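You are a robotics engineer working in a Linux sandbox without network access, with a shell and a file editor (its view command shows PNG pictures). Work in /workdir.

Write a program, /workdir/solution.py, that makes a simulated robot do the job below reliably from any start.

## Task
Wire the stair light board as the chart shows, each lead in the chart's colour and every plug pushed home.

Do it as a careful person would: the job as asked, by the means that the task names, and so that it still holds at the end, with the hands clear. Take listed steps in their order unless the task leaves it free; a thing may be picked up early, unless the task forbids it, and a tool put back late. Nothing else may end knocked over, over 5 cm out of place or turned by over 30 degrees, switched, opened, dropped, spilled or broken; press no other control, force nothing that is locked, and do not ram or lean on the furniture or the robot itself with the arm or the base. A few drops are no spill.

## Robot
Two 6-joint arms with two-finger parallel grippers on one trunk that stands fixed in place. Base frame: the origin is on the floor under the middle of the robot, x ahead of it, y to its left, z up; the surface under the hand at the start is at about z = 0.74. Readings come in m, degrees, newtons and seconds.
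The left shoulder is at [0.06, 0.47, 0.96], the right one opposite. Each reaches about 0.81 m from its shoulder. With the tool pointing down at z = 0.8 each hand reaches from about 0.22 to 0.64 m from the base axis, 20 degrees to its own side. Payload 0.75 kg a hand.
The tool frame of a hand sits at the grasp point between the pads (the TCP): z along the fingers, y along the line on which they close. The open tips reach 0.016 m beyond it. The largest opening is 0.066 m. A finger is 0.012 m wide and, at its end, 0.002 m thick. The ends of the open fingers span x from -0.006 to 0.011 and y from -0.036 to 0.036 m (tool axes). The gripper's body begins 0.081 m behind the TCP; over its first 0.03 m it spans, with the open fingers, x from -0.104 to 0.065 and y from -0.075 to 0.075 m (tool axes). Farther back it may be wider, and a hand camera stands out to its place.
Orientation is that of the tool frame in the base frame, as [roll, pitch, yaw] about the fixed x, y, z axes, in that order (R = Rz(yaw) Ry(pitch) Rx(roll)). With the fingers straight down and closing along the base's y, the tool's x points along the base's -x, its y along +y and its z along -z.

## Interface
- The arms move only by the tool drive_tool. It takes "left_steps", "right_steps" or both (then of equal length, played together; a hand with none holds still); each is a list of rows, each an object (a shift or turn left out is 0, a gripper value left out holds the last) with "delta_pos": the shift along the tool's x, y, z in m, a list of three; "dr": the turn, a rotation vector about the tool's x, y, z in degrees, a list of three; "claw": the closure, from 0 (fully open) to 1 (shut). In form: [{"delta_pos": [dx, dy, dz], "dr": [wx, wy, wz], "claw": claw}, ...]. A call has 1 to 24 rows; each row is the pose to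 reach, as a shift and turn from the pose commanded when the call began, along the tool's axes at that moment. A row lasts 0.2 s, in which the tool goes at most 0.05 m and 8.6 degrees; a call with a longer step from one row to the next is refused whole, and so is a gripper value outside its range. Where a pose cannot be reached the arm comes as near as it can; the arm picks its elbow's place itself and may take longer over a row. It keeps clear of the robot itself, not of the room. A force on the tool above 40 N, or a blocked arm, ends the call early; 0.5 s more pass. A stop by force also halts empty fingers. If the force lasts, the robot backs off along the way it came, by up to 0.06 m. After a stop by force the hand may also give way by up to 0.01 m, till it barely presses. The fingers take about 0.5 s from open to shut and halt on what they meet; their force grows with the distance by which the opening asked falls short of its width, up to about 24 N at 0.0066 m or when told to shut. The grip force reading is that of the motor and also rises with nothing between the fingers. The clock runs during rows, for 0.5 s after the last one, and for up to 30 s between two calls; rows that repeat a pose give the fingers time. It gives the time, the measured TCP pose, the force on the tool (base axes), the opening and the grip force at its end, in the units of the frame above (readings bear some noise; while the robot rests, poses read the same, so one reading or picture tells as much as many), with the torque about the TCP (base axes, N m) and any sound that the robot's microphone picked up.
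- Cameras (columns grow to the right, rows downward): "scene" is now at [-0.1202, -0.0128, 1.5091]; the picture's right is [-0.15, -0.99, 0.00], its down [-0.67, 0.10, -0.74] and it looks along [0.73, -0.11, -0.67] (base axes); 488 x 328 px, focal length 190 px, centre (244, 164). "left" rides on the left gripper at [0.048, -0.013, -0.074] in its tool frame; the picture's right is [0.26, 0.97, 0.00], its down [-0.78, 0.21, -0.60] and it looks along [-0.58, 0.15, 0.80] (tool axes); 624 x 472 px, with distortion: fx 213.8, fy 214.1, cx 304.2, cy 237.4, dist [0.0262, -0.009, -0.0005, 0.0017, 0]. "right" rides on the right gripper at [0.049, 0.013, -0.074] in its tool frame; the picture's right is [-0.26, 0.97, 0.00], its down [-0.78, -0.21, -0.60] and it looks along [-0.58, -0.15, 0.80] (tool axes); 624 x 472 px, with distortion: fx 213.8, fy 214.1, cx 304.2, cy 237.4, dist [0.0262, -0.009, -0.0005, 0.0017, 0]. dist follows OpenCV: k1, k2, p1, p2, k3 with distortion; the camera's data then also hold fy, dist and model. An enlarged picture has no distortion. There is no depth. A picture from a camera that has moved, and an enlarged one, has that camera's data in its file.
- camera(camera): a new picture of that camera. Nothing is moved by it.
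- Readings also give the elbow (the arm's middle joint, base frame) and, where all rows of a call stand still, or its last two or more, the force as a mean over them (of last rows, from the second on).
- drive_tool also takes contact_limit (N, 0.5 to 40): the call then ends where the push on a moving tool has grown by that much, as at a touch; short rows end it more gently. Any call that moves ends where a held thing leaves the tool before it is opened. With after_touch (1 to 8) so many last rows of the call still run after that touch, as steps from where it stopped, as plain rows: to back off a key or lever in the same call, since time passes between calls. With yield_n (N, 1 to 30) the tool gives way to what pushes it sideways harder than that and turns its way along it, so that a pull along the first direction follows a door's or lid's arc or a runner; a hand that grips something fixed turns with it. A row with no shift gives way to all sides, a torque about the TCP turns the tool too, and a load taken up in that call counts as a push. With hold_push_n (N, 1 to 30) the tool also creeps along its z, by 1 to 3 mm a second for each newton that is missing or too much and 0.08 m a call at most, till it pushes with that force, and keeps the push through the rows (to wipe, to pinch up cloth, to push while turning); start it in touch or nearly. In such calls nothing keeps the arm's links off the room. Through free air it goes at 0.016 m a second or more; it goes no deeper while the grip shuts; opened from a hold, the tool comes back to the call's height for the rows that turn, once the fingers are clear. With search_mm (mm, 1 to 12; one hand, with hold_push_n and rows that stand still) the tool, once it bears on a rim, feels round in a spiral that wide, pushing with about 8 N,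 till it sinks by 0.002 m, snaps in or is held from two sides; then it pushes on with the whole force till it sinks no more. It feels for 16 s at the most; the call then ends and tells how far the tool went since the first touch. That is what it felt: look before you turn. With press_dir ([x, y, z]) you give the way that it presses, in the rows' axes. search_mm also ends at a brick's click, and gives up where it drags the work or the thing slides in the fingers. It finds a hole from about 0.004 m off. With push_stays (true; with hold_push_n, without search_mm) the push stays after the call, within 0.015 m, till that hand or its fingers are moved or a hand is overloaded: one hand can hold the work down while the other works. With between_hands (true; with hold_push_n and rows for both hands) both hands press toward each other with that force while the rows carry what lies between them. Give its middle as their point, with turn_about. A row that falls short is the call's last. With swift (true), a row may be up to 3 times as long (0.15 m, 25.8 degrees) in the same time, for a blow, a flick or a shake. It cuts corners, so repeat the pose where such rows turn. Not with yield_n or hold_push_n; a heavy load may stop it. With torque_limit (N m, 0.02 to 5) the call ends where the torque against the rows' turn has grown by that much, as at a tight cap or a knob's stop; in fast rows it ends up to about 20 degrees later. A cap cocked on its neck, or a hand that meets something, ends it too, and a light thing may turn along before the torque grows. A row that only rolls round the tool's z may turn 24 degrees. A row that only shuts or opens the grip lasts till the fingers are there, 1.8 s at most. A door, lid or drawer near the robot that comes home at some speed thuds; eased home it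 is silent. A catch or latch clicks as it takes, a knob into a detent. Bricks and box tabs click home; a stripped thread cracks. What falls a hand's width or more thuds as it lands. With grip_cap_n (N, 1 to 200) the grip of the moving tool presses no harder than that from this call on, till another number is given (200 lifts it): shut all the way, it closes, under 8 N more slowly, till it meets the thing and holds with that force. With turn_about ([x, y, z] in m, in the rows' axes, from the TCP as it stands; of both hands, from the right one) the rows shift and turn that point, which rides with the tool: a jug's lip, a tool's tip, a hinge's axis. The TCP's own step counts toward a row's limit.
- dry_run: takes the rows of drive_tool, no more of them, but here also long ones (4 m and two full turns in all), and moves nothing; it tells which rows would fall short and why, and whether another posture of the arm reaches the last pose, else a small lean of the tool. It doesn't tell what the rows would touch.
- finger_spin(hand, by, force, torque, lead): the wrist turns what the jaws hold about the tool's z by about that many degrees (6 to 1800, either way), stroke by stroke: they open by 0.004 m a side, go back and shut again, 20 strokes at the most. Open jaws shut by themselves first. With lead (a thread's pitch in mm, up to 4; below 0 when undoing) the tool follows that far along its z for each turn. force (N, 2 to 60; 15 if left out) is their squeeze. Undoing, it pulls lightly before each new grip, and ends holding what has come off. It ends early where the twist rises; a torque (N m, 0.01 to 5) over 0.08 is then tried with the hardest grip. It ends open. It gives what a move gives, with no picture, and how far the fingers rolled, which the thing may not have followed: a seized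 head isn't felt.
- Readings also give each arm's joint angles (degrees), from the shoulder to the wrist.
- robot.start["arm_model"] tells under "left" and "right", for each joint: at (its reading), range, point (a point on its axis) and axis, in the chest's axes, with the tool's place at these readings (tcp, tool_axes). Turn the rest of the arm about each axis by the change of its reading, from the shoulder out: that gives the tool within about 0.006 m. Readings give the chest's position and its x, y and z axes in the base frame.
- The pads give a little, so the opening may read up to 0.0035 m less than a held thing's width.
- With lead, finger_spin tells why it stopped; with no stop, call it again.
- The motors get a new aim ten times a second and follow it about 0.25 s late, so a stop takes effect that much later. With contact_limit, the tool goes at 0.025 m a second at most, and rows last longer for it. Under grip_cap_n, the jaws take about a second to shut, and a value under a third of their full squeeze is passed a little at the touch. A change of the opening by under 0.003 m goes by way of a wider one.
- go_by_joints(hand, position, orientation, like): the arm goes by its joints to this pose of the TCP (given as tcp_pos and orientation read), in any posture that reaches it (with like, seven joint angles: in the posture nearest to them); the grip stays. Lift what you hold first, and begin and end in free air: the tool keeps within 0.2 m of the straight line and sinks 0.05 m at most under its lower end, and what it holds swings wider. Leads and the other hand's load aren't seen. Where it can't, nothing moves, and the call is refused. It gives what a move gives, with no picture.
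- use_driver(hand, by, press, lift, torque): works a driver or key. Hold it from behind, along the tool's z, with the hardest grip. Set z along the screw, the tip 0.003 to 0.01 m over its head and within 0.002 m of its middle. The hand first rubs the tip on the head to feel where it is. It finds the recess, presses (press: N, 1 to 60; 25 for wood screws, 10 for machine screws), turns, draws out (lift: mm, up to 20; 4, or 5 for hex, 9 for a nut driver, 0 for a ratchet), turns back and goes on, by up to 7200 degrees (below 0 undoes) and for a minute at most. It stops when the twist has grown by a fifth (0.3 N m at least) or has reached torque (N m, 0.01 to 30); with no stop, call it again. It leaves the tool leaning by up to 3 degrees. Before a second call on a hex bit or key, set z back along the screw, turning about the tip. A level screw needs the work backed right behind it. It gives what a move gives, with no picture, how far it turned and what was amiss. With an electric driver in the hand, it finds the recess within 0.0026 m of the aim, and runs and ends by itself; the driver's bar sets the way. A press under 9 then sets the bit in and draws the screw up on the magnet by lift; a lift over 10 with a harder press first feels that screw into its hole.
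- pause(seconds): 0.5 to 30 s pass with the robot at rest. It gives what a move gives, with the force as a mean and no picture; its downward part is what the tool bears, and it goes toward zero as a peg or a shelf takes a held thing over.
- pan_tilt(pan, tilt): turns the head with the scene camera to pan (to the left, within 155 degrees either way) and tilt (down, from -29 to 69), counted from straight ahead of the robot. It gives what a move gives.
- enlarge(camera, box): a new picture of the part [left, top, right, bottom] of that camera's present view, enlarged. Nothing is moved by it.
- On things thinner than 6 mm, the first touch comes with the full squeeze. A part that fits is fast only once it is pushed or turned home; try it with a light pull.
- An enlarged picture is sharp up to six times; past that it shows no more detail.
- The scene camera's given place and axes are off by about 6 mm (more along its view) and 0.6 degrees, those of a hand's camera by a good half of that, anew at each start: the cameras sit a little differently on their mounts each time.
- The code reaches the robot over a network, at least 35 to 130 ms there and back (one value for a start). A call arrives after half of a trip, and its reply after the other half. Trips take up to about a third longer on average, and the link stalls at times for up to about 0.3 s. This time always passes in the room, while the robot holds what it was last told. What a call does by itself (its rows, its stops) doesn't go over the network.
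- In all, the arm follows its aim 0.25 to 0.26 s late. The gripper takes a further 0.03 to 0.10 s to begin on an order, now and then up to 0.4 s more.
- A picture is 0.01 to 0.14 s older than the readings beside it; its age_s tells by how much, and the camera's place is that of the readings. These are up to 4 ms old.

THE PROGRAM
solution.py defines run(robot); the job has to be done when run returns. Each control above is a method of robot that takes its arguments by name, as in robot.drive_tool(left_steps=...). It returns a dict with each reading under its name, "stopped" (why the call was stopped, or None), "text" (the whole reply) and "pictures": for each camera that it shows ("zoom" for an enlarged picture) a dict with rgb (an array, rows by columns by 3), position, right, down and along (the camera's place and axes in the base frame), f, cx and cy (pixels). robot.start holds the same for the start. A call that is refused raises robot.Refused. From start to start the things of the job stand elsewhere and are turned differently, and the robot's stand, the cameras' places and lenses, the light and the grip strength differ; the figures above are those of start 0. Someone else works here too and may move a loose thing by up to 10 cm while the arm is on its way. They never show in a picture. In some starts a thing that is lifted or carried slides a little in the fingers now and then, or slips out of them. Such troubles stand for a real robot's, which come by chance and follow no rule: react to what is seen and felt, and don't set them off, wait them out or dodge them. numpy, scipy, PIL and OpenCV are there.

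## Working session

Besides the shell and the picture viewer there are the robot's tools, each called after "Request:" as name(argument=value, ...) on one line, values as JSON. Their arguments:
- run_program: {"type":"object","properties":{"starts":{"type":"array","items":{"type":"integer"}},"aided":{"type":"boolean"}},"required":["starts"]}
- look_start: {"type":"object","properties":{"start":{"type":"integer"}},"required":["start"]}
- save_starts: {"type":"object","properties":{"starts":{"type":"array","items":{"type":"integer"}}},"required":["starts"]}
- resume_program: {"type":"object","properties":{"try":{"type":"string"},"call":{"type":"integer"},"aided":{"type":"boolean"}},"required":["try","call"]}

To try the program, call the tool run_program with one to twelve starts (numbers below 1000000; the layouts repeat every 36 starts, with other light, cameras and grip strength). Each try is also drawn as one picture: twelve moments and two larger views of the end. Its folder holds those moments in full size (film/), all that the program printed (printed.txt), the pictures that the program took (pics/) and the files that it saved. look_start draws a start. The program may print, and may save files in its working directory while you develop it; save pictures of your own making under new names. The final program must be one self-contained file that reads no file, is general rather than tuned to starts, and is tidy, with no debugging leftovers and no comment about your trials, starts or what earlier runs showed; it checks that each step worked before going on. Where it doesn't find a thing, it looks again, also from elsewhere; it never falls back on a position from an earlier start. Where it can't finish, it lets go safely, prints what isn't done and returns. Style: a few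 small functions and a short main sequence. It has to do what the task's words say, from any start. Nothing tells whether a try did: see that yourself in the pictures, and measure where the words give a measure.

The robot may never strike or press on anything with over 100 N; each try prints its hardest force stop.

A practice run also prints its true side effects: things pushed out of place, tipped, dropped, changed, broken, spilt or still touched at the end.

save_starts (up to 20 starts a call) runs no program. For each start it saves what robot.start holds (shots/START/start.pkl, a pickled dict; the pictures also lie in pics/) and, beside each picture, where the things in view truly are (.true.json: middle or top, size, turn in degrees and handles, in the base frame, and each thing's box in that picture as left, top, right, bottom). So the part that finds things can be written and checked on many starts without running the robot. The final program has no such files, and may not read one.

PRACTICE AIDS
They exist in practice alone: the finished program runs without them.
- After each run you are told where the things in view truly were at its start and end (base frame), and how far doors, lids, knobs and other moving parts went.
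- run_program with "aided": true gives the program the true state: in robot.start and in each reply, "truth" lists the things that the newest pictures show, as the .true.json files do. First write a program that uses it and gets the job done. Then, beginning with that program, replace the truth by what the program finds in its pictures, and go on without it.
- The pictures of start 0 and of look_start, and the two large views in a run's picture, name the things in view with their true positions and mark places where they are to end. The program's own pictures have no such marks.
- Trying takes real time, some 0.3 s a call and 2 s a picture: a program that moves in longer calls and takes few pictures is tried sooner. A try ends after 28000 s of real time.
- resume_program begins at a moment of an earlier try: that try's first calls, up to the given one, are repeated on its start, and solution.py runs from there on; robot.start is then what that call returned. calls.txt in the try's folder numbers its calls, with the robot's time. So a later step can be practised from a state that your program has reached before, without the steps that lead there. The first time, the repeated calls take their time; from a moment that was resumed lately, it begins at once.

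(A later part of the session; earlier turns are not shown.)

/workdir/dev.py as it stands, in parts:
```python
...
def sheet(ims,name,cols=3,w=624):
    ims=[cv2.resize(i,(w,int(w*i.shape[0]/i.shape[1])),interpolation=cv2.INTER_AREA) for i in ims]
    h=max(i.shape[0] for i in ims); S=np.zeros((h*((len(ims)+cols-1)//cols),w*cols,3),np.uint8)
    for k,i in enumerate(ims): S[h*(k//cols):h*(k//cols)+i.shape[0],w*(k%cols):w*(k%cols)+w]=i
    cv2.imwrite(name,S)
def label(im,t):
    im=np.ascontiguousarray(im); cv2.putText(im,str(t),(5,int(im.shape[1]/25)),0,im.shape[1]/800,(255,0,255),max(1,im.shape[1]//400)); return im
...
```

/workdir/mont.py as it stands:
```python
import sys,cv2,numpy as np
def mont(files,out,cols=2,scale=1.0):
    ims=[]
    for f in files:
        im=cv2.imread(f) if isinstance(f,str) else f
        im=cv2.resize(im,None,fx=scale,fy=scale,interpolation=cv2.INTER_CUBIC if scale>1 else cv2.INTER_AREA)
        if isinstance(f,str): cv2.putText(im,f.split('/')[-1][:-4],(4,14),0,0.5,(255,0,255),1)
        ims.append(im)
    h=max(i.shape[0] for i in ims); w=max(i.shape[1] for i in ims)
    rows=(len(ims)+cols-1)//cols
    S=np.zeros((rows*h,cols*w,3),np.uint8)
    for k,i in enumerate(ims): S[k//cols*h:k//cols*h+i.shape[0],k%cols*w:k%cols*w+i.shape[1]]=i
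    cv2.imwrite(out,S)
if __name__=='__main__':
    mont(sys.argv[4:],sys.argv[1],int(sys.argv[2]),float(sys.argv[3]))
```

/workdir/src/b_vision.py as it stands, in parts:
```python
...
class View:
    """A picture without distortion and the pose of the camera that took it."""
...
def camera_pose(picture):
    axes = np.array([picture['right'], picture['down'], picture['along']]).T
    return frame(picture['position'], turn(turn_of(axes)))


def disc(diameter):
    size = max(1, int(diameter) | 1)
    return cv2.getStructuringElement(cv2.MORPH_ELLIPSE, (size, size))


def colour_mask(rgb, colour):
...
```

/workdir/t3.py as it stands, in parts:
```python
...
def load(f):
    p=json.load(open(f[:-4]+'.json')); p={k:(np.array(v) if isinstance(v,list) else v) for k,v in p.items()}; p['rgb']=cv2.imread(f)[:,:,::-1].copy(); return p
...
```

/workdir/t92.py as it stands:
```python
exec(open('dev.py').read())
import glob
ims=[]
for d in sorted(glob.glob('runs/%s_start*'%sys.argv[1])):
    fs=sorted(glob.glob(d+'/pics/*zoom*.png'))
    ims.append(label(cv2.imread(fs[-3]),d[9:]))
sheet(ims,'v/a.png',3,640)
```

Request:
run_program(starts=[387,388,389,390,391,392,393,394,395,396,397,398])

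```text
start 387: the program ran to its end; ended at 780 s after 578 calls; force stops 0; side effects: none; picture: runs/046_start387/film.png
truly, at the start (base frame, m): red lead middle [0.448, 0.195, 0.743]; red plug middle [0.373, 0.233, 0.746], turned -102.0 degrees; red plug middle [0.365, 0.192, 0.746], turned -102.0 degrees; red lead middle [0.495, -0.387, 0.743]; red plug middle [0.442, -0.322, 0.746], turned -127.0 degrees; red plug middle [0.417, -0.356, 0.746], turned -127.0 degrees; yellow lead middle [0.43, 0.333, 0.743]; yellow plug middle [0.347, 0.321, 0.746], turned -67.0 degrees; yellow plug middle [0.364, 0.282, 0.746], turned -67.0 degrees; yellow lead middle [0.328, -0.313, 0.743]; yellow plug middle [0.265, -0.257, 0.746], turned -117.0 degrees; yellow plug middle [0.246, -0.295, 0.746], turned -117.0 degrees; red lead middle [0.506, 0.365, 0.743]; red plug middle [0.44, 0.417, 0.746], turned -114.0 degrees; red plug middle [0.424, 0.379, 0.746], turned -113.0 degrees; blue lead middle [0.45, -0.401, 0.744]
truly, at the end (base frame, m): red lead middle [0.326, 0.084, 0.853]; red plug middle [0.293, 0.119, 0.789], turned 159.0 degrees; red plug middle [0.359, 0.099, 0.789], turned -132.0 degrees; red lead middle [0.306, -0.148, 0.837]; red plug middle [0.36, -0.161, 0.789], turned 144.0 degrees; red plug middle [0.293, -0.181, 0.788], turned 33.0 degrees; yellow lead middle [0.464, -0.029, 0.838]; yellow plug middle [0.43, 0.027, 0.789], turned -133.0 degrees; yellow plug middle [0.43, -0.089, 0.789], turned -1.0 degrees; yellow lead middle [0.397, -0.029, 0.853]; yellow plug middle [0.382, -0.089, 0.789], turned -32.0 degrees; yellow plug middle [0.382, 0.027, 0.789], turned -58.0 degrees; red lead middle [0.283, 0.008, 0.832];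 red plug middle [0.25, 0.064, 0.789], turned 152.0 degrees; red plug middle [0.25, -0.009, 0.789], turned -162.0 degrees; blue lead middle [0.28, -0.066, 0.828]
All the leads are plugged home.

start 388: the program ran to its end; ended at 752 s after 586 calls; force stops 0; side effects: none; picture: runs/046_start388/film.png
truly, at the start (base frame, m): red lead middle [0.592, 0.292, 0.743]; red plug middle [0.508, 0.301, 0.746], turned -82.0 degrees; red plug middle [0.515, 0.26, 0.746], turned -82.0 degrees; red lead middle [0.472, -0.292, 0.743]; red plug middle [0.393, -0.263, 0.746], turned -96.0 degrees; red plug middle [0.389, -0.305, 0.746], turned -96.0 degrees; yellow lead middle [0.493, 0.293, 0.743]; yellow plug middle [0.412, 0.316, 0.746], turned -91.0 degrees; yellow plug middle [0.412, 0.274, 0.746], turned -91.0 degrees; yellow lead middle [0.558, -0.233, 0.743]; yellow plug middle [0.48, -0.203, 0.746], turned -96.0 degrees; yellow plug middle [0.476, -0.245, 0.746], turned -96.0 degrees; red lead middle [0.446, 0.386, 0.743]; red plug middle [0.363, 0.397, 0.746], turned -83.0 degrees; red plug middle [0.368, 0.355, 0.746], turned -83.0 degrees; wiring board middle [0.48, 0.036, 0.767], turned -87.0 degrees
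truly, at the end (base frame, m): red lead middle [0.465, 0.194, 0.849]; red plug middle [0.428, 0.183, 0.789], turned -113.0 degrees; red plug middle [0.496, 0.167, 0.789], turned -15.0 degrees; red lead middle [0.489, -0.114, 0.863]; red plug middle [0.508, -0.093, 0.789], turned -141.0 degrees; red plug middle [0.442, -0.116, 0.789], turned -54.0 degrees; yellow lead middle [0.556, 0.038, 0.846]; yellow plug middle [0.521, 0.096, 0.789], turned -134.0 degrees; yellow plug middle [0.527, -0.02, 0.789], turned -23.0 degrees; yellow lead middle [0.606, 0.041, 0.841]; yellow plug middle [0.569, 0.098, 0.789], turned -151.0 degrees; yellow plug middle [0.575, -0.018, 0.789], turned -43.0 degrees; red lead middle [0.419, 0.075, 0.832]; red plug middle [0.391, 0.054, 0.789], turned -120.0 degrees; red plug middle [0.388, 0.126, 0.789], turned -91.0 degrees; blue lead middle [0.429, -0.024, 0.85]
All the leads are plugged home.

start 389: the program ran to its end; ended at 808 s after 618 calls; force stops 0; side effects: none; picture: runs/046_start389/film.png
truly, at the start (base frame, m): red lead middle [0.475, 0.232, 0.743]; red plug middle [0.409, 0.283, 0.746], turned -113.0 degrees; red plug middle [0.392, 0.245, 0.746], turned -113.0 degrees; red lead middle [0.543, -0.273, 0.743]; red plug middle [0.458, -0.267, 0.746], turned -74.0 degrees; red plug middle [0.47, -0.308, 0.746], turned -74.0 degrees; yellow lead middle [0.719, 0.365, 0.743]; yellow plug middle [0.638, 0.383, 0.746], turned -88.0 degrees; yellow plug middle [0.639, 0.342, 0.746], turned -88.0 degrees; yellow lead middle [0.622, -0.239, 0.743]; yellow plug middle [0.549, -0.198, 0.746], turned -105.0 degrees; yellow plug middle [0.538, -0.238, 0.746], turned -105.0 degrees; red lead middle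 [0.596, 0.49, 0.743]; red plug middle [0.513, 0.495, 0.746], turned -78.0 degrees; red plug middle [0.521, 0.454, 0.746], turned -78.0 degrees; blue lead middle [0.612, -0.397, 0.743]
truly, at the end (base frame, m): red lead middle [0.485, 0.076, 0.853]; red plug middle [0.458, 0.125, 0.789], turned -126.0 degrees; red plug middle [0.453, 0.052, 0.789], turned 1.0 degrees; red lead middle [0.52, -0.133, 0.85]; red plug middle [0.552, -0.107, 0.789], turned -158.0 degrees; red plug middle [0.484, -0.122, 0.789], turned -57.0 degrees; yellow lead middle [0.614, 0.017, 0.847]; yellow plug middle [0.587, 0.079, 0.789], turned -132.0 degrees; yellow plug middle [0.579, -0.037, 0.788], turned -77.0 degrees; yellow lead middle [0.665, 0.015, 0.842]; yellow plug middle [0.635, 0.075, 0.789], turned -163.0 degrees; yellow plug middle [0.627, -0.04, 0.789], turned -48.0 degrees; red lead middle [0.551, 0.179, 0.862]; red plug middle [0.505, 0.177, 0.789], turned -117.0 degrees; red plug middle [0.571, 0.152, 0.789], turned -3.0 degrees; blue lead middle [0.473, -0.029, 0.849]
All the leads are plugged home.

start 390: the program ran to its end; ended at 786 s after 615 calls; force stops 0; side effects: none; picture: runs/046_start390/film.png
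truly, at the start (base frame, m): red lead middle [0.576, 0.153, 0.743]; red plug middle [0.522, 0.191, 0.746], turned -121.0 degrees; red plug middle [0.5, 0.155, 0.746], turned -121.0 degrees; red lead middle [0.375, -0.35, 0.748]; red plug middle [0.291, -0.347, 0.746], turned -74.0 degrees; red plug middle [0.303, -0.388, 0.746], turned -74.0 degrees; yellow lead middle [0.47, 0.228, 0.743]; yellow plug middle [0.387, 0.222, 0.746], turned -71.0 degrees; yellow plug middle [0.401, 0.182, 0.746], turned -71.0 degrees; yellow lead middle [0.468, -0.382, 0.743]; yellow plug middle [0.4, -0.334, 0.746], turned -111.0 degrees; yellow plug middle [0.385, -0.373, 0.746], turned -111.0 degrees; red lead middle [0.563, 0.328, 0.743]; red plug middle [0.479, 0.33, 0.746], turned -106.0 degrees; blue lead middle [0.496, -0.481, 0.743]; blue plug middle [0.413, -0.492, 0.746], turned -68.0 degrees
truly, at the end (base frame, m): red lead middle [0.451, 0.069, 0.851]; red plug middle [0.466, 0.064, 0.788], turned -138.0 degrees; red plug middle [0.4, 0.088, 0.789], turned -136.0 degrees; red lead middle [0.439, -0.18, 0.851]; red plug middle [0.386, -0.212, 0.789], turned -40.0 degrees; red plug middle [0.454, -0.195, 0.789], turned -29.0 degrees; yellow lead middle [0.564, -0.07, 0.839]; yellow plug middle [0.533, -0.011, 0.789], turned -159.0 degrees; yellow plug middle [0.528, -0.126, 0.789], turned -27.0 degrees; yellow lead middle [0.517, -0.069, 0.831]; yellow plug middle [0.485, -0.008, 0.789], turned 162.0 degrees; yellow plug middle [0.48, -0.124, 0.789], turned -35.0 degrees; red lead middle [0.38, -0.022, 0.827]; red plug middle [0.351, -0.038, 0.789], turned -129.0 degrees; red plug middle [0.355, 0.035, 0.789], turned -102.0 degrees; blue lead middle [0.342, -0.111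, 0.864]
yellow lead: the right hand does not hold the plug
All the leads are plugged home.

start 391: the program ran to its end; ended at 747 s after 592 calls; force stops 0; side effects: none; picture: runs/046_start391/film.png
truly, at the start (base frame, m): red lead middle [0.491, 0.234, 0.743]; red plug middle [0.413, 0.204, 0.746], turned -54.0 degrees; red plug middle [0.437, 0.17, 0.746], turned -54.0 degrees; red lead middle [0.566, -0.396, 0.743]; red plug middle [0.484, -0.379, 0.746], turned -87.0 degrees; yellow lead middle [0.711, 0.256, 0.743]; yellow plug middle [0.627, 0.26, 0.746], turned -78.0 degrees; yellow plug middle [0.636, 0.219, 0.746], turned -78.0 degrees; yellow lead middle [0.526, -0.301, 0.743]; yellow plug middle [0.442, -0.301, 0.746], turned -75.0 degrees; yellow plug middle [0.453, -0.342, 0.746], turned -75.0 degrees; red lead middle [0.578, 0.301, 0.743]; red plug middle [0.52, 0.362, 0.746], turned -122.0 degrees; red plug middle [0.498, 0.326, 0.746], turned -122.0 degrees; blue lead middle [0.5, -0.537, 0.743]; blue plug middle [0.439, -0.48, 0.746], turned -118.0 degrees
truly, at the end (base frame, m): red lead middle [0.425, -0.034, 0.842]; red plug middle [0.397, -0.065, 0.789], turned -125.0 degrees; red plug middle [0.394, 0.008, 0.789], turned -98.0 degrees; red lead middle [0.474, -0.217, 0.859]; red plug middle [0.447, -0.235, 0.789], turned 166.0 degrees; red plug middle [0.513, -0.212, 0.789], turned -79.0 degrees; yellow lead middle [0.561, -0.081, 0.846]; yellow plug middle [0.527, -0.024, 0.789], turned -141.0 degrees; yellow plug middle [0.532, -0.139, 0.789], turned -12.0 degrees; yellow lead middle [0.609, -0.074, 0.846]; yellow plug middle [0.575, -0.022, 0.788], turned -106.0 degrees; yellow plug middle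 [0.58, -0.138, 0.789], turned -40.0 degrees; red lead middle [0.471, 0.029, 0.857]; red plug middle [0.502, 0.048, 0.789], turned 175.0 degrees; red plug middle [0.435, 0.065, 0.789], turned -132.0 degrees; blue lead middle [0.434, -0.139, 0.848]
All the leads are plugged home.

start 392: the program ran to its end; ended at 886 s after 665 calls; force stops 0; side effects: none; picture: runs/046_start392/film.png
truly, at the start (base frame, m): red lead middle [0.4, 0.318, 0.743]; red plug middle [0.321, 0.291, 0.746], turned -57.0 degrees; red plug middle [0.344, 0.256, 0.746], turned -57.0 degrees; red lead middle [0.579, -0.243, 0.743]; red plug middle [0.496, -0.257, 0.746], turned -65.0 degrees; yellow lead middle [0.536, 0.403, 0.743]; yellow plug middle [0.453, 0.395, 0.746], turned -70.0 degrees; yellow plug middle [0.467, 0.356, 0.746], turned -70.0 degrees; yellow lead middle [0.374, -0.268, 0.744]; yellow plug middle [0.307, -0.219, 0.746], turned -111.0 degrees; yellow plug middle [0.29, -0.258, 0.746], turned -111.0 degrees; red lead middle [0.405, 0.41, 0.743]; red plug middle [0.324, 0.413, 0.746], turned -82.0 degrees; red plug middle [0.329, 0.371, 0.746], turned -82.0 degrees; blue lead middle [0.371, -0.295, 0.744]; blue plug middle [0.292, -0.33, 0.746], turned -52.0 degrees
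truly, at the end (base frame, m): red lead middle [0.35, 0.15, 0.851]; red plug middle [0.398, 0.154, 0.789], turned -124.0 degrees; red plug middle [0.331, 0.173, 0.789], turned 3.0 degrees; red lead middle [0.353, -0.103, 0.854]; red plug middle [0.332, -0.126, 0.789], turned -176.0 degrees; red plug middle [0.398, -0.107, 0.789], turned -71.0 degrees; yellow lead middle [0.455, 0.02, 0.838]; yellow plug middle [0.42, 0.082, 0.788], turned -140.0 degrees; yellow plug middle [0.42, -0.034, 0.789], turned -33.0 degrees; yellow lead middle [0.503, 0.022, 0.839]; yellow plug middle [0.468, 0.082, 0.789], turned -169.0 degrees; yellow plug middle [0.468, -0.034, 0.789], turned -54.0 degrees; red lead middle [0.299, 0.061, 0.852]; red plug middle [0.288, 0.046, 0.789], turned -165.0 degrees; red plug middle [0.288, 0.118, 0.789], turned -112.0 degrees; blue lead middle [0.26, -0.032, 0.852]
blue lead: the blue plug is not where it was seen
blue lead: the blue plug is not where it was seen
blue lead: the blue plug is not where it was seen
yellow lead: the yellow plug has slipped in the fingers
All the leads are plugged home.

start 393: the program ran to its end; ended at 696 s after 567 calls; force stops 0; side effects: none; picture: runs/046_start393/film.png
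truly, at the start (base frame, m): red lead middle [0.536, 0.172, 0.743]; red plug middle [0.455, 0.195, 0.746], turned -91.0 degrees; red plug middle [0.455, 0.153, 0.746], turned -91.0 degrees; red lead middle [0.553, -0.382, 0.743]; red plug middle [0.481, -0.339, 0.746], turned -107.0 degrees; red plug middle [0.469, -0.379, 0.746], turned -107.0 degrees; yellow lead middle [0.546, 0.299, 0.743]; yellow plug middle [0.463, 0.292, 0.746], turned -71.0 degrees; yellow plug middle [0.476, 0.253, 0.746], turned -71.0 degrees; yellow lead middle [0.684, -0.304, 0.743]; yellow plug middle [0.599, -0.303, 0.746], turned -67.0 degrees; yellow plug middle [0.615, -0.342, 0.746], turned -67.0 degrees; red lead middle [0.705, 0.351, 0.743]; red plug middle [0.63, 0.389, 0.746], turned -102.0 degrees; red plug middle [0.622, 0.348, 0.746], turned -102.0 degrees; wiring board middle [0.527, -0.085, 0.767], turned -91.0 degrees
truly, at the end (base frame, m): red lead middle [0.473, -0.026, 0.852]; red plug middle [0.441, 0.012, 0.789], turned -130.0 degrees; red plug middle [0.439, -0.061, 0.789], turned -16.0 degrees; red lead middle [0.525, -0.237, 0.863]; red plug middle [0.546, -0.215, 0.788], turned -161.0 degrees; red plug middle [0.479, -0.234, 0.789], turned -65.0 degrees; yellow lead middle [0.603, -0.085, 0.845]; yellow plug middle [0.572, -0.028, 0.789], turned -125.0 degrees; yellow plug middle [0.57, -0.144, 0.789], turned -13.0 degrees; yellow lead middle [0.649, -0.088, 0.848]; yellow plug middle [0.62, -0.029, 0.789], turned -107.0 degrees; yellow plug middle [0.618, -0.145, 0.788], turned -36.0 degrees; red lead middle [0.521, 0.031, 0.859]; red plug middle [0.552, 0.045, 0.789], turned 174.0 degrees; red plug middle [0.485, 0.066, 0.789], turned -111.0 degrees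; blue lead middle [0.467, -0.125, 0.848]
All the leads are plugged home.

start 394: the program ran to its end; ended at 810 s after 609 calls; force stops 0; side effects: none; picture: runs/046_start394/film.png
truly, at the start (base frame, m): red lead middle [0.485, 0.315, 0.743]; red plug middle [0.409, 0.351, 0.746], turned -101.0 degrees; red plug middle [0.401, 0.31, 0.746], turned -101.0 degrees; red lead middle [0.647, -0.243, 0.743]; red plug middle [0.565, -0.226, 0.746], turned -87.0 degrees; red plug middle [0.567, -0.268, 0.746], turned -87.0 degrees; yellow lead middle [0.682, 0.411, 0.743]; yellow plug middle [0.599, 0.413, 0.746], turned -77.0 degrees; yellow plug middle [0.608, 0.373, 0.746], turned -77.0 degrees; yellow lead middle [0.49, -0.14, 0.743]; yellow plug middle [0.407, -0.15, 0.746], turned -69.0 degrees; yellow plug middle [0.422, -0.189, 0.746], turned -69.0 degrees; red lead middle [0.574, 0.544, 0.743]; red plug middle [0.494, 0.518, 0.746], turned -57.0 degrees; blue lead middle [0.57, -0.39, 0.743]; wiring board middle [0.502, 0.092, 0.767], turned -87.0 degrees
truly, at the end (base frame, m): red lead middle [0.437, 0.146, 0.851]; red plug middle [0.413, 0.11, 0.789], turned -128.0 degrees; red plug middle [0.409, 0.182, 0.789], turned -27.0 degrees; red lead middle [0.51, -0.057, 0.865]; red plug middle [0.531, -0.037, 0.789], turned -163.0 degrees; red plug middle [0.465, -0.06, 0.789], turned -69.0 degrees; yellow lead middle [0.624, 0.096, 0.849]; yellow plug middle [0.591, 0.155, 0.789], turned -126.0 degrees; yellow plug middle [0.597, 0.039, 0.788], turned -73.0 degrees; yellow lead middle [0.581, 0.095, 0.837]; yellow plug middle [0.543, 0.152, 0.789], turned -147.0 degrees; yellow plug middle [0.549, 0.036, 0.789],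 turned -39.0 degrees; red lead middle [0.495, 0.239, 0.864]; red plug middle [0.449, 0.24, 0.789], turned -129.0 degrees; red plug middle [0.517, 0.223, 0.789], turned -7.0 degrees; blue lead middle [0.454, 0.031, 0.843]
All the leads are plugged home.

start 395: the program ran to its end; ended at 811 s after 611 calls; force stops 0; side effects: none; picture: runs/046_start395/film.png
truly, at the start (base frame, m): red lead middle [0.57, 0.178, 0.743]; red plug middle [0.508, 0.207, 0.746], turned -90.0 degrees; red plug middle [0.508, 0.165, 0.746], turned -90.0 degrees; red lead middle [0.425, -0.365, 0.743]; red plug middle [0.345, -0.341, 0.746], turned -92.0 degrees; red plug middle [0.343, -0.382, 0.746], turned -92.0 degrees; yellow lead middle [0.431, 0.15, 0.743]; yellow plug middle [0.362, 0.196, 0.746], turned -109.0 degrees; yellow plug middle [0.348, 0.157, 0.746], turned -109.0 degrees; yellow lead middle [0.545, -0.3, 0.743]; yellow plug middle [0.465, -0.278, 0.746], turned -91.0 degrees; yellow plug middle [0.464, -0.32, 0.746], turned -91.0 degrees; red lead middle [0.461, 0.322, 0.743]; red plug middle [0.378, 0.337, 0.746], turned -86.0 degrees; red plug middle [0.382, 0.295, 0.746], turned -86.0 degrees; blue lead middle [0.423, -0.489, 0.743]
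truly, at the end (base frame, m): red lead middle [0.419, 0.094, 0.844]; red plug middle [0.364, 0.079, 0.789], turned -128.0 degrees; red plug middle [0.433, 0.063, 0.789], turned 55.0 degrees; red lead middle [0.428, -0.222, 0.863]; red plug middle [0.448, -0.197, 0.789], turned -145.0 degrees; red plug middle [0.382, -0.22, 0.789], turned -77.0 degrees; yellow lead middle [0.544, -0.061, 0.837]; yellow plug middle [0.507, -0.005, 0.789], turned -160.0 degrees; yellow plug middle [0.513, -0.121, 0.789], turned -29.0 degrees; yellow lead middle [0.494, -0.065, 0.846]; yellow plug middle [0.459, -0.008, 0.789], turned -167.0 degrees; yellow plug middle [0.465, -0.123, 0.789], turned -59.0 degrees; red lead middle [0.363, -0.014, 0.815]; red plug middle [0.325, 0.022, 0.789], turned -164.0 degrees; red plug middle [0.329, -0.051, 0.789], turned -3.0 degrees; blue lead middle [0.357, -0.127, 0.852]
All the leads are plugged home.

start 396: the program ran to its end; ended at 959 s after 762 calls; force stops 0; side effects: none; picture: runs/046_start396/film.png
truly, at the start (base frame, m): red lead middle [0.623, 0.182, 0.743]; red plug middle [0.541, 0.198, 0.746], turned -87.0 degrees; red plug middle [0.543, 0.156, 0.746], turned -87.0 degrees; red lead middle [0.519, -0.347, 0.743]; red plug middle [0.435, -0.339, 0.746], turned -80.0 degrees; red plug middle [0.442, -0.381, 0.746], turned -80.0 degrees; yellow lead middle [0.695, 0.272, 0.743]; yellow plug middle [0.612, 0.268, 0.746], turned -72.0 degrees; yellow plug middle [0.625, 0.228, 0.746], turned -72.0 degrees; yellow lead middle [0.651, -0.272, 0.743]; yellow plug middle [0.574, -0.303, 0.746], turned -53.0 degrees; yellow plug middle [0.599, -0.337, 0.746], turned -53.0 degrees; red lead middle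 [0.604, 0.344, 0.743]; red plug middle [0.534, 0.39, 0.746], turned -109.0 degrees; blue lead middle [0.511, -0.44, 0.743]; blue plug middle [0.431, -0.414, 0.746], turned -93.0 degrees
truly, at the end (base frame, m): red lead middle [0.482, 0.086, 0.853]; red plug middle [0.445, 0.076, 0.789], turned -128.0 degrees; red plug middle [0.513, 0.061, 0.789], turned -6.0 degrees; red lead middle [0.494, -0.204, 0.859]; red plug middle [0.468, -0.223, 0.789], turned 159.0 degrees; red plug middle [0.533, -0.198, 0.789], turned -74.0 degrees; yellow lead middle [0.579, -0.065, 0.839]; yellow plug middle [0.541, -0.009, 0.789], turned -156.0 degrees; yellow plug middle [0.55, -0.125, 0.789], turned -14.0 degrees; yellow lead middle [0.616, -0.059, 0.835]; yellow plug middle [0.597, -0.121, 0.789], turned -34.0 degrees; yellow plug middle [0.589, -0.005, 0.789], turned -21.0 degrees; red lead middle [0.446, -0.032, 0.831]; red plug middle [0.406, 0.017, 0.789], turned 177.0 degrees; red plug middle [0.412, -0.055, 0.789], turned -139.0 degrees; blue lead middle [0.45, -0.13, 0.841]
blue lead: the plug in supply N did not go home
All the leads are plugged home.

start 397: the program ran to its end; ended at 749 s after 594 calls; force stops 0; side effects: none; picture: runs/046_start397/film.png
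truly, at the start (base frame, m): red lead middle [0.521, 0.319, 0.743]; red plug middle [0.442, 0.348, 0.746], turned -95.0 degrees; red plug middle [0.438, 0.306, 0.746], turned -95.0 degrees; red lead middle [0.433, -0.257, 0.743]; red plug middle [0.37, -0.203, 0.746], turned -116.0 degrees; red plug middle [0.351, -0.24, 0.746], turned -116.0 degrees; yellow lead middle [0.628, 0.423, 0.743]; yellow plug middle [0.545, 0.412, 0.746], turned -68.0 degrees; yellow plug middle [0.561, 0.373, 0.746], turned -68.0 degrees; yellow lead middle [0.597, -0.166, 0.743]; yellow plug middle [0.517, -0.142, 0.746], turned -92.0 degrees; yellow plug middle [0.516, -0.184, 0.746], turned -92.0 degrees; red lead middle [0.59, 0.493, 0.743]; red plug middle [0.529, 0.551, 0.746], turned -119.0 degrees; red plug middle [0.509, 0.514, 0.746], turned -119.0 degrees; blue lead middle [0.591, -0.327, 0.743]
truly, at the end (base frame, m): red lead middle [0.393, 0.15, 0.852]; red plug middle [0.362, 0.191, 0.789], turned -122.0 degrees; red plug middle [0.361, 0.118, 0.788], turned -104.0 degrees; red lead middle [0.438, -0.058, 0.855]; red plug middle [0.469, -0.036, 0.789], turned -160.0 degrees; red plug middle [0.401, -0.054, 0.789], turned -46.0 degrees; yellow lead middle [0.52, 0.094, 0.852]; yellow plug middle [0.493, 0.152, 0.789], turned -114.0 degrees; yellow plug middle [0.492, 0.036, 0.789], turned -78.0 degrees; yellow lead middle [0.57, 0.096, 0.849]; yellow plug middle [0.541, 0.151, 0.789], turned -144.0 degrees; yellow plug middle [0.54, 0.035, 0.789], turned -24.0 degrees; red lead middle [0.441, 0.206, 0.855]; red plug middle [0.472, 0.225, 0.789], turned -172.0 degrees; red plug middle [0.406, 0.245, 0.788], turned -118.0 degrees; blue lead middle [0.396, 0.053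, 0.832]
All the leads are plugged home.

start 398: the program ran to its end; ended at 929 s after 690 calls; force stops 0; side effects: none; picture: runs/046_start398/film.png
truly, at the start (base frame, m): red lead middle [0.56, 0.325, 0.743]; red plug middle [0.496, 0.351, 0.746], turned -89.0 degrees; red plug middle [0.497, 0.309, 0.746], turned -89.0 degrees; red lead middle [0.4, -0.249, 0.743]; red plug middle [0.337, -0.194, 0.746], turned -117.0 degrees; red plug middle [0.319, -0.231, 0.746], turned -117.0 degrees; yellow lead middle [0.485, 0.43, 0.743]; yellow plug middle [0.402, 0.432, 0.746], turned -77.0 degrees; yellow plug middle [0.411, 0.391, 0.746], turned -77.0 degrees; yellow lead middle [0.487, -0.17, 0.743]; yellow plug middle [0.407, -0.149, 0.746], turned -90.0 degrees; yellow plug middle [0.407, -0.191, 0.746], turned -90.0 degrees; red lead middle [0.392, 0.426, 0.743]; red plug middle [0.309, 0.411, 0.746], turned -65.0 degrees; red plug middle [0.327, 0.373, 0.746], turned -65.0 degrees; blue lead middle [0.4, -0.321, 0.743]
truly, at the end (base frame, m): red lead middle [0.408, 0.195, 0.848]; red plug middle [0.436, 0.201, 0.789], turned -115.0 degrees; red plug middle [0.371, 0.225, 0.789], turned -153.0 degrees; red lead middle [0.39, -0.085, 0.85]; red plug middle [0.419, -0.059, 0.789], turned -167.0 degrees; red plug middle [0.351, -0.074, 0.789], turned -59.0 degrees; yellow lead middle [0.485, 0.069, 0.835]; yellow plug middle [0.454, 0.127, 0.789], turned -132.0 degrees; yellow plug middle [0.446, 0.012, 0.789], turned 3.0 degrees; yellow lead middle [0.533, 0.063, 0.835]; yellow plug middle [0.502, 0.124, 0.789], turned -156.0 degrees; yellow plug middle [0.494, 0.008, 0.789], turned -36.0 degrees; red lead middle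 [0.352, 0.137, 0.846]; red plug middle [0.319, 0.1, 0.789], turned -104.0 degrees; red plug middle [0.324, 0.173, 0.789], turned -54.0 degrees; blue lead middle [0.3, 0.025, 0.857]
red lead: the plug in supply L did not go home
All the leads are plugged home.
```

```bash
cd /workdir; python3 t92.py 046; cat > t95.py <<'E'
exec(open('dev.py').read())
import glob,json
ims=[]
for d in sorted(glob.glob('runs/%s_start*'%sys.argv[1])):
    fs=sorted(glob.glob(d+'/pics/*zoom*.png'),key=lambda f:int(f.split('/')[-1].split('_')[0]))
    f=fs[-3]; p=json.load(open(f[:-3]+'json')); p['rgb']=cv2.imread(f)[:,:,::-1].copy()
    v=View(p,camera_pose(p))
    m=cv2.morphologyEx(colour_mask(v.rgb,'blue'),cv2.MORPH_OPEN,disc(7)); m[:m.shape[0]//2]=0
    ys,xs=np.nonzero(m); cx,cy=int((xs.min()+xs.max())/2)-20,int((ys.min()+ys.max())/2)
    c=cv2.imread(f)[cy-32:cy+32,cx-75:cx+75]
    ims.append(label(cv2.resize(c,None,fx=4,fy=4,interpolation=cv2.INTER_CUBIC),d[9:]))
sheet(ims,'v/b.png',3,600)
E
python3 t95.py 046; grep -il "thud" runs/046_*/calls.txt runs/046_*/printed.txt; head -5 runs/046_start390/calls.txt | cut -c1-200
```

```text
1 2.7 s go_by_joints
2 5.3 s go_by_joints
3 6.5 s pan_tilt
4 6.6 s camera
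5 6.6 s enlarge
```

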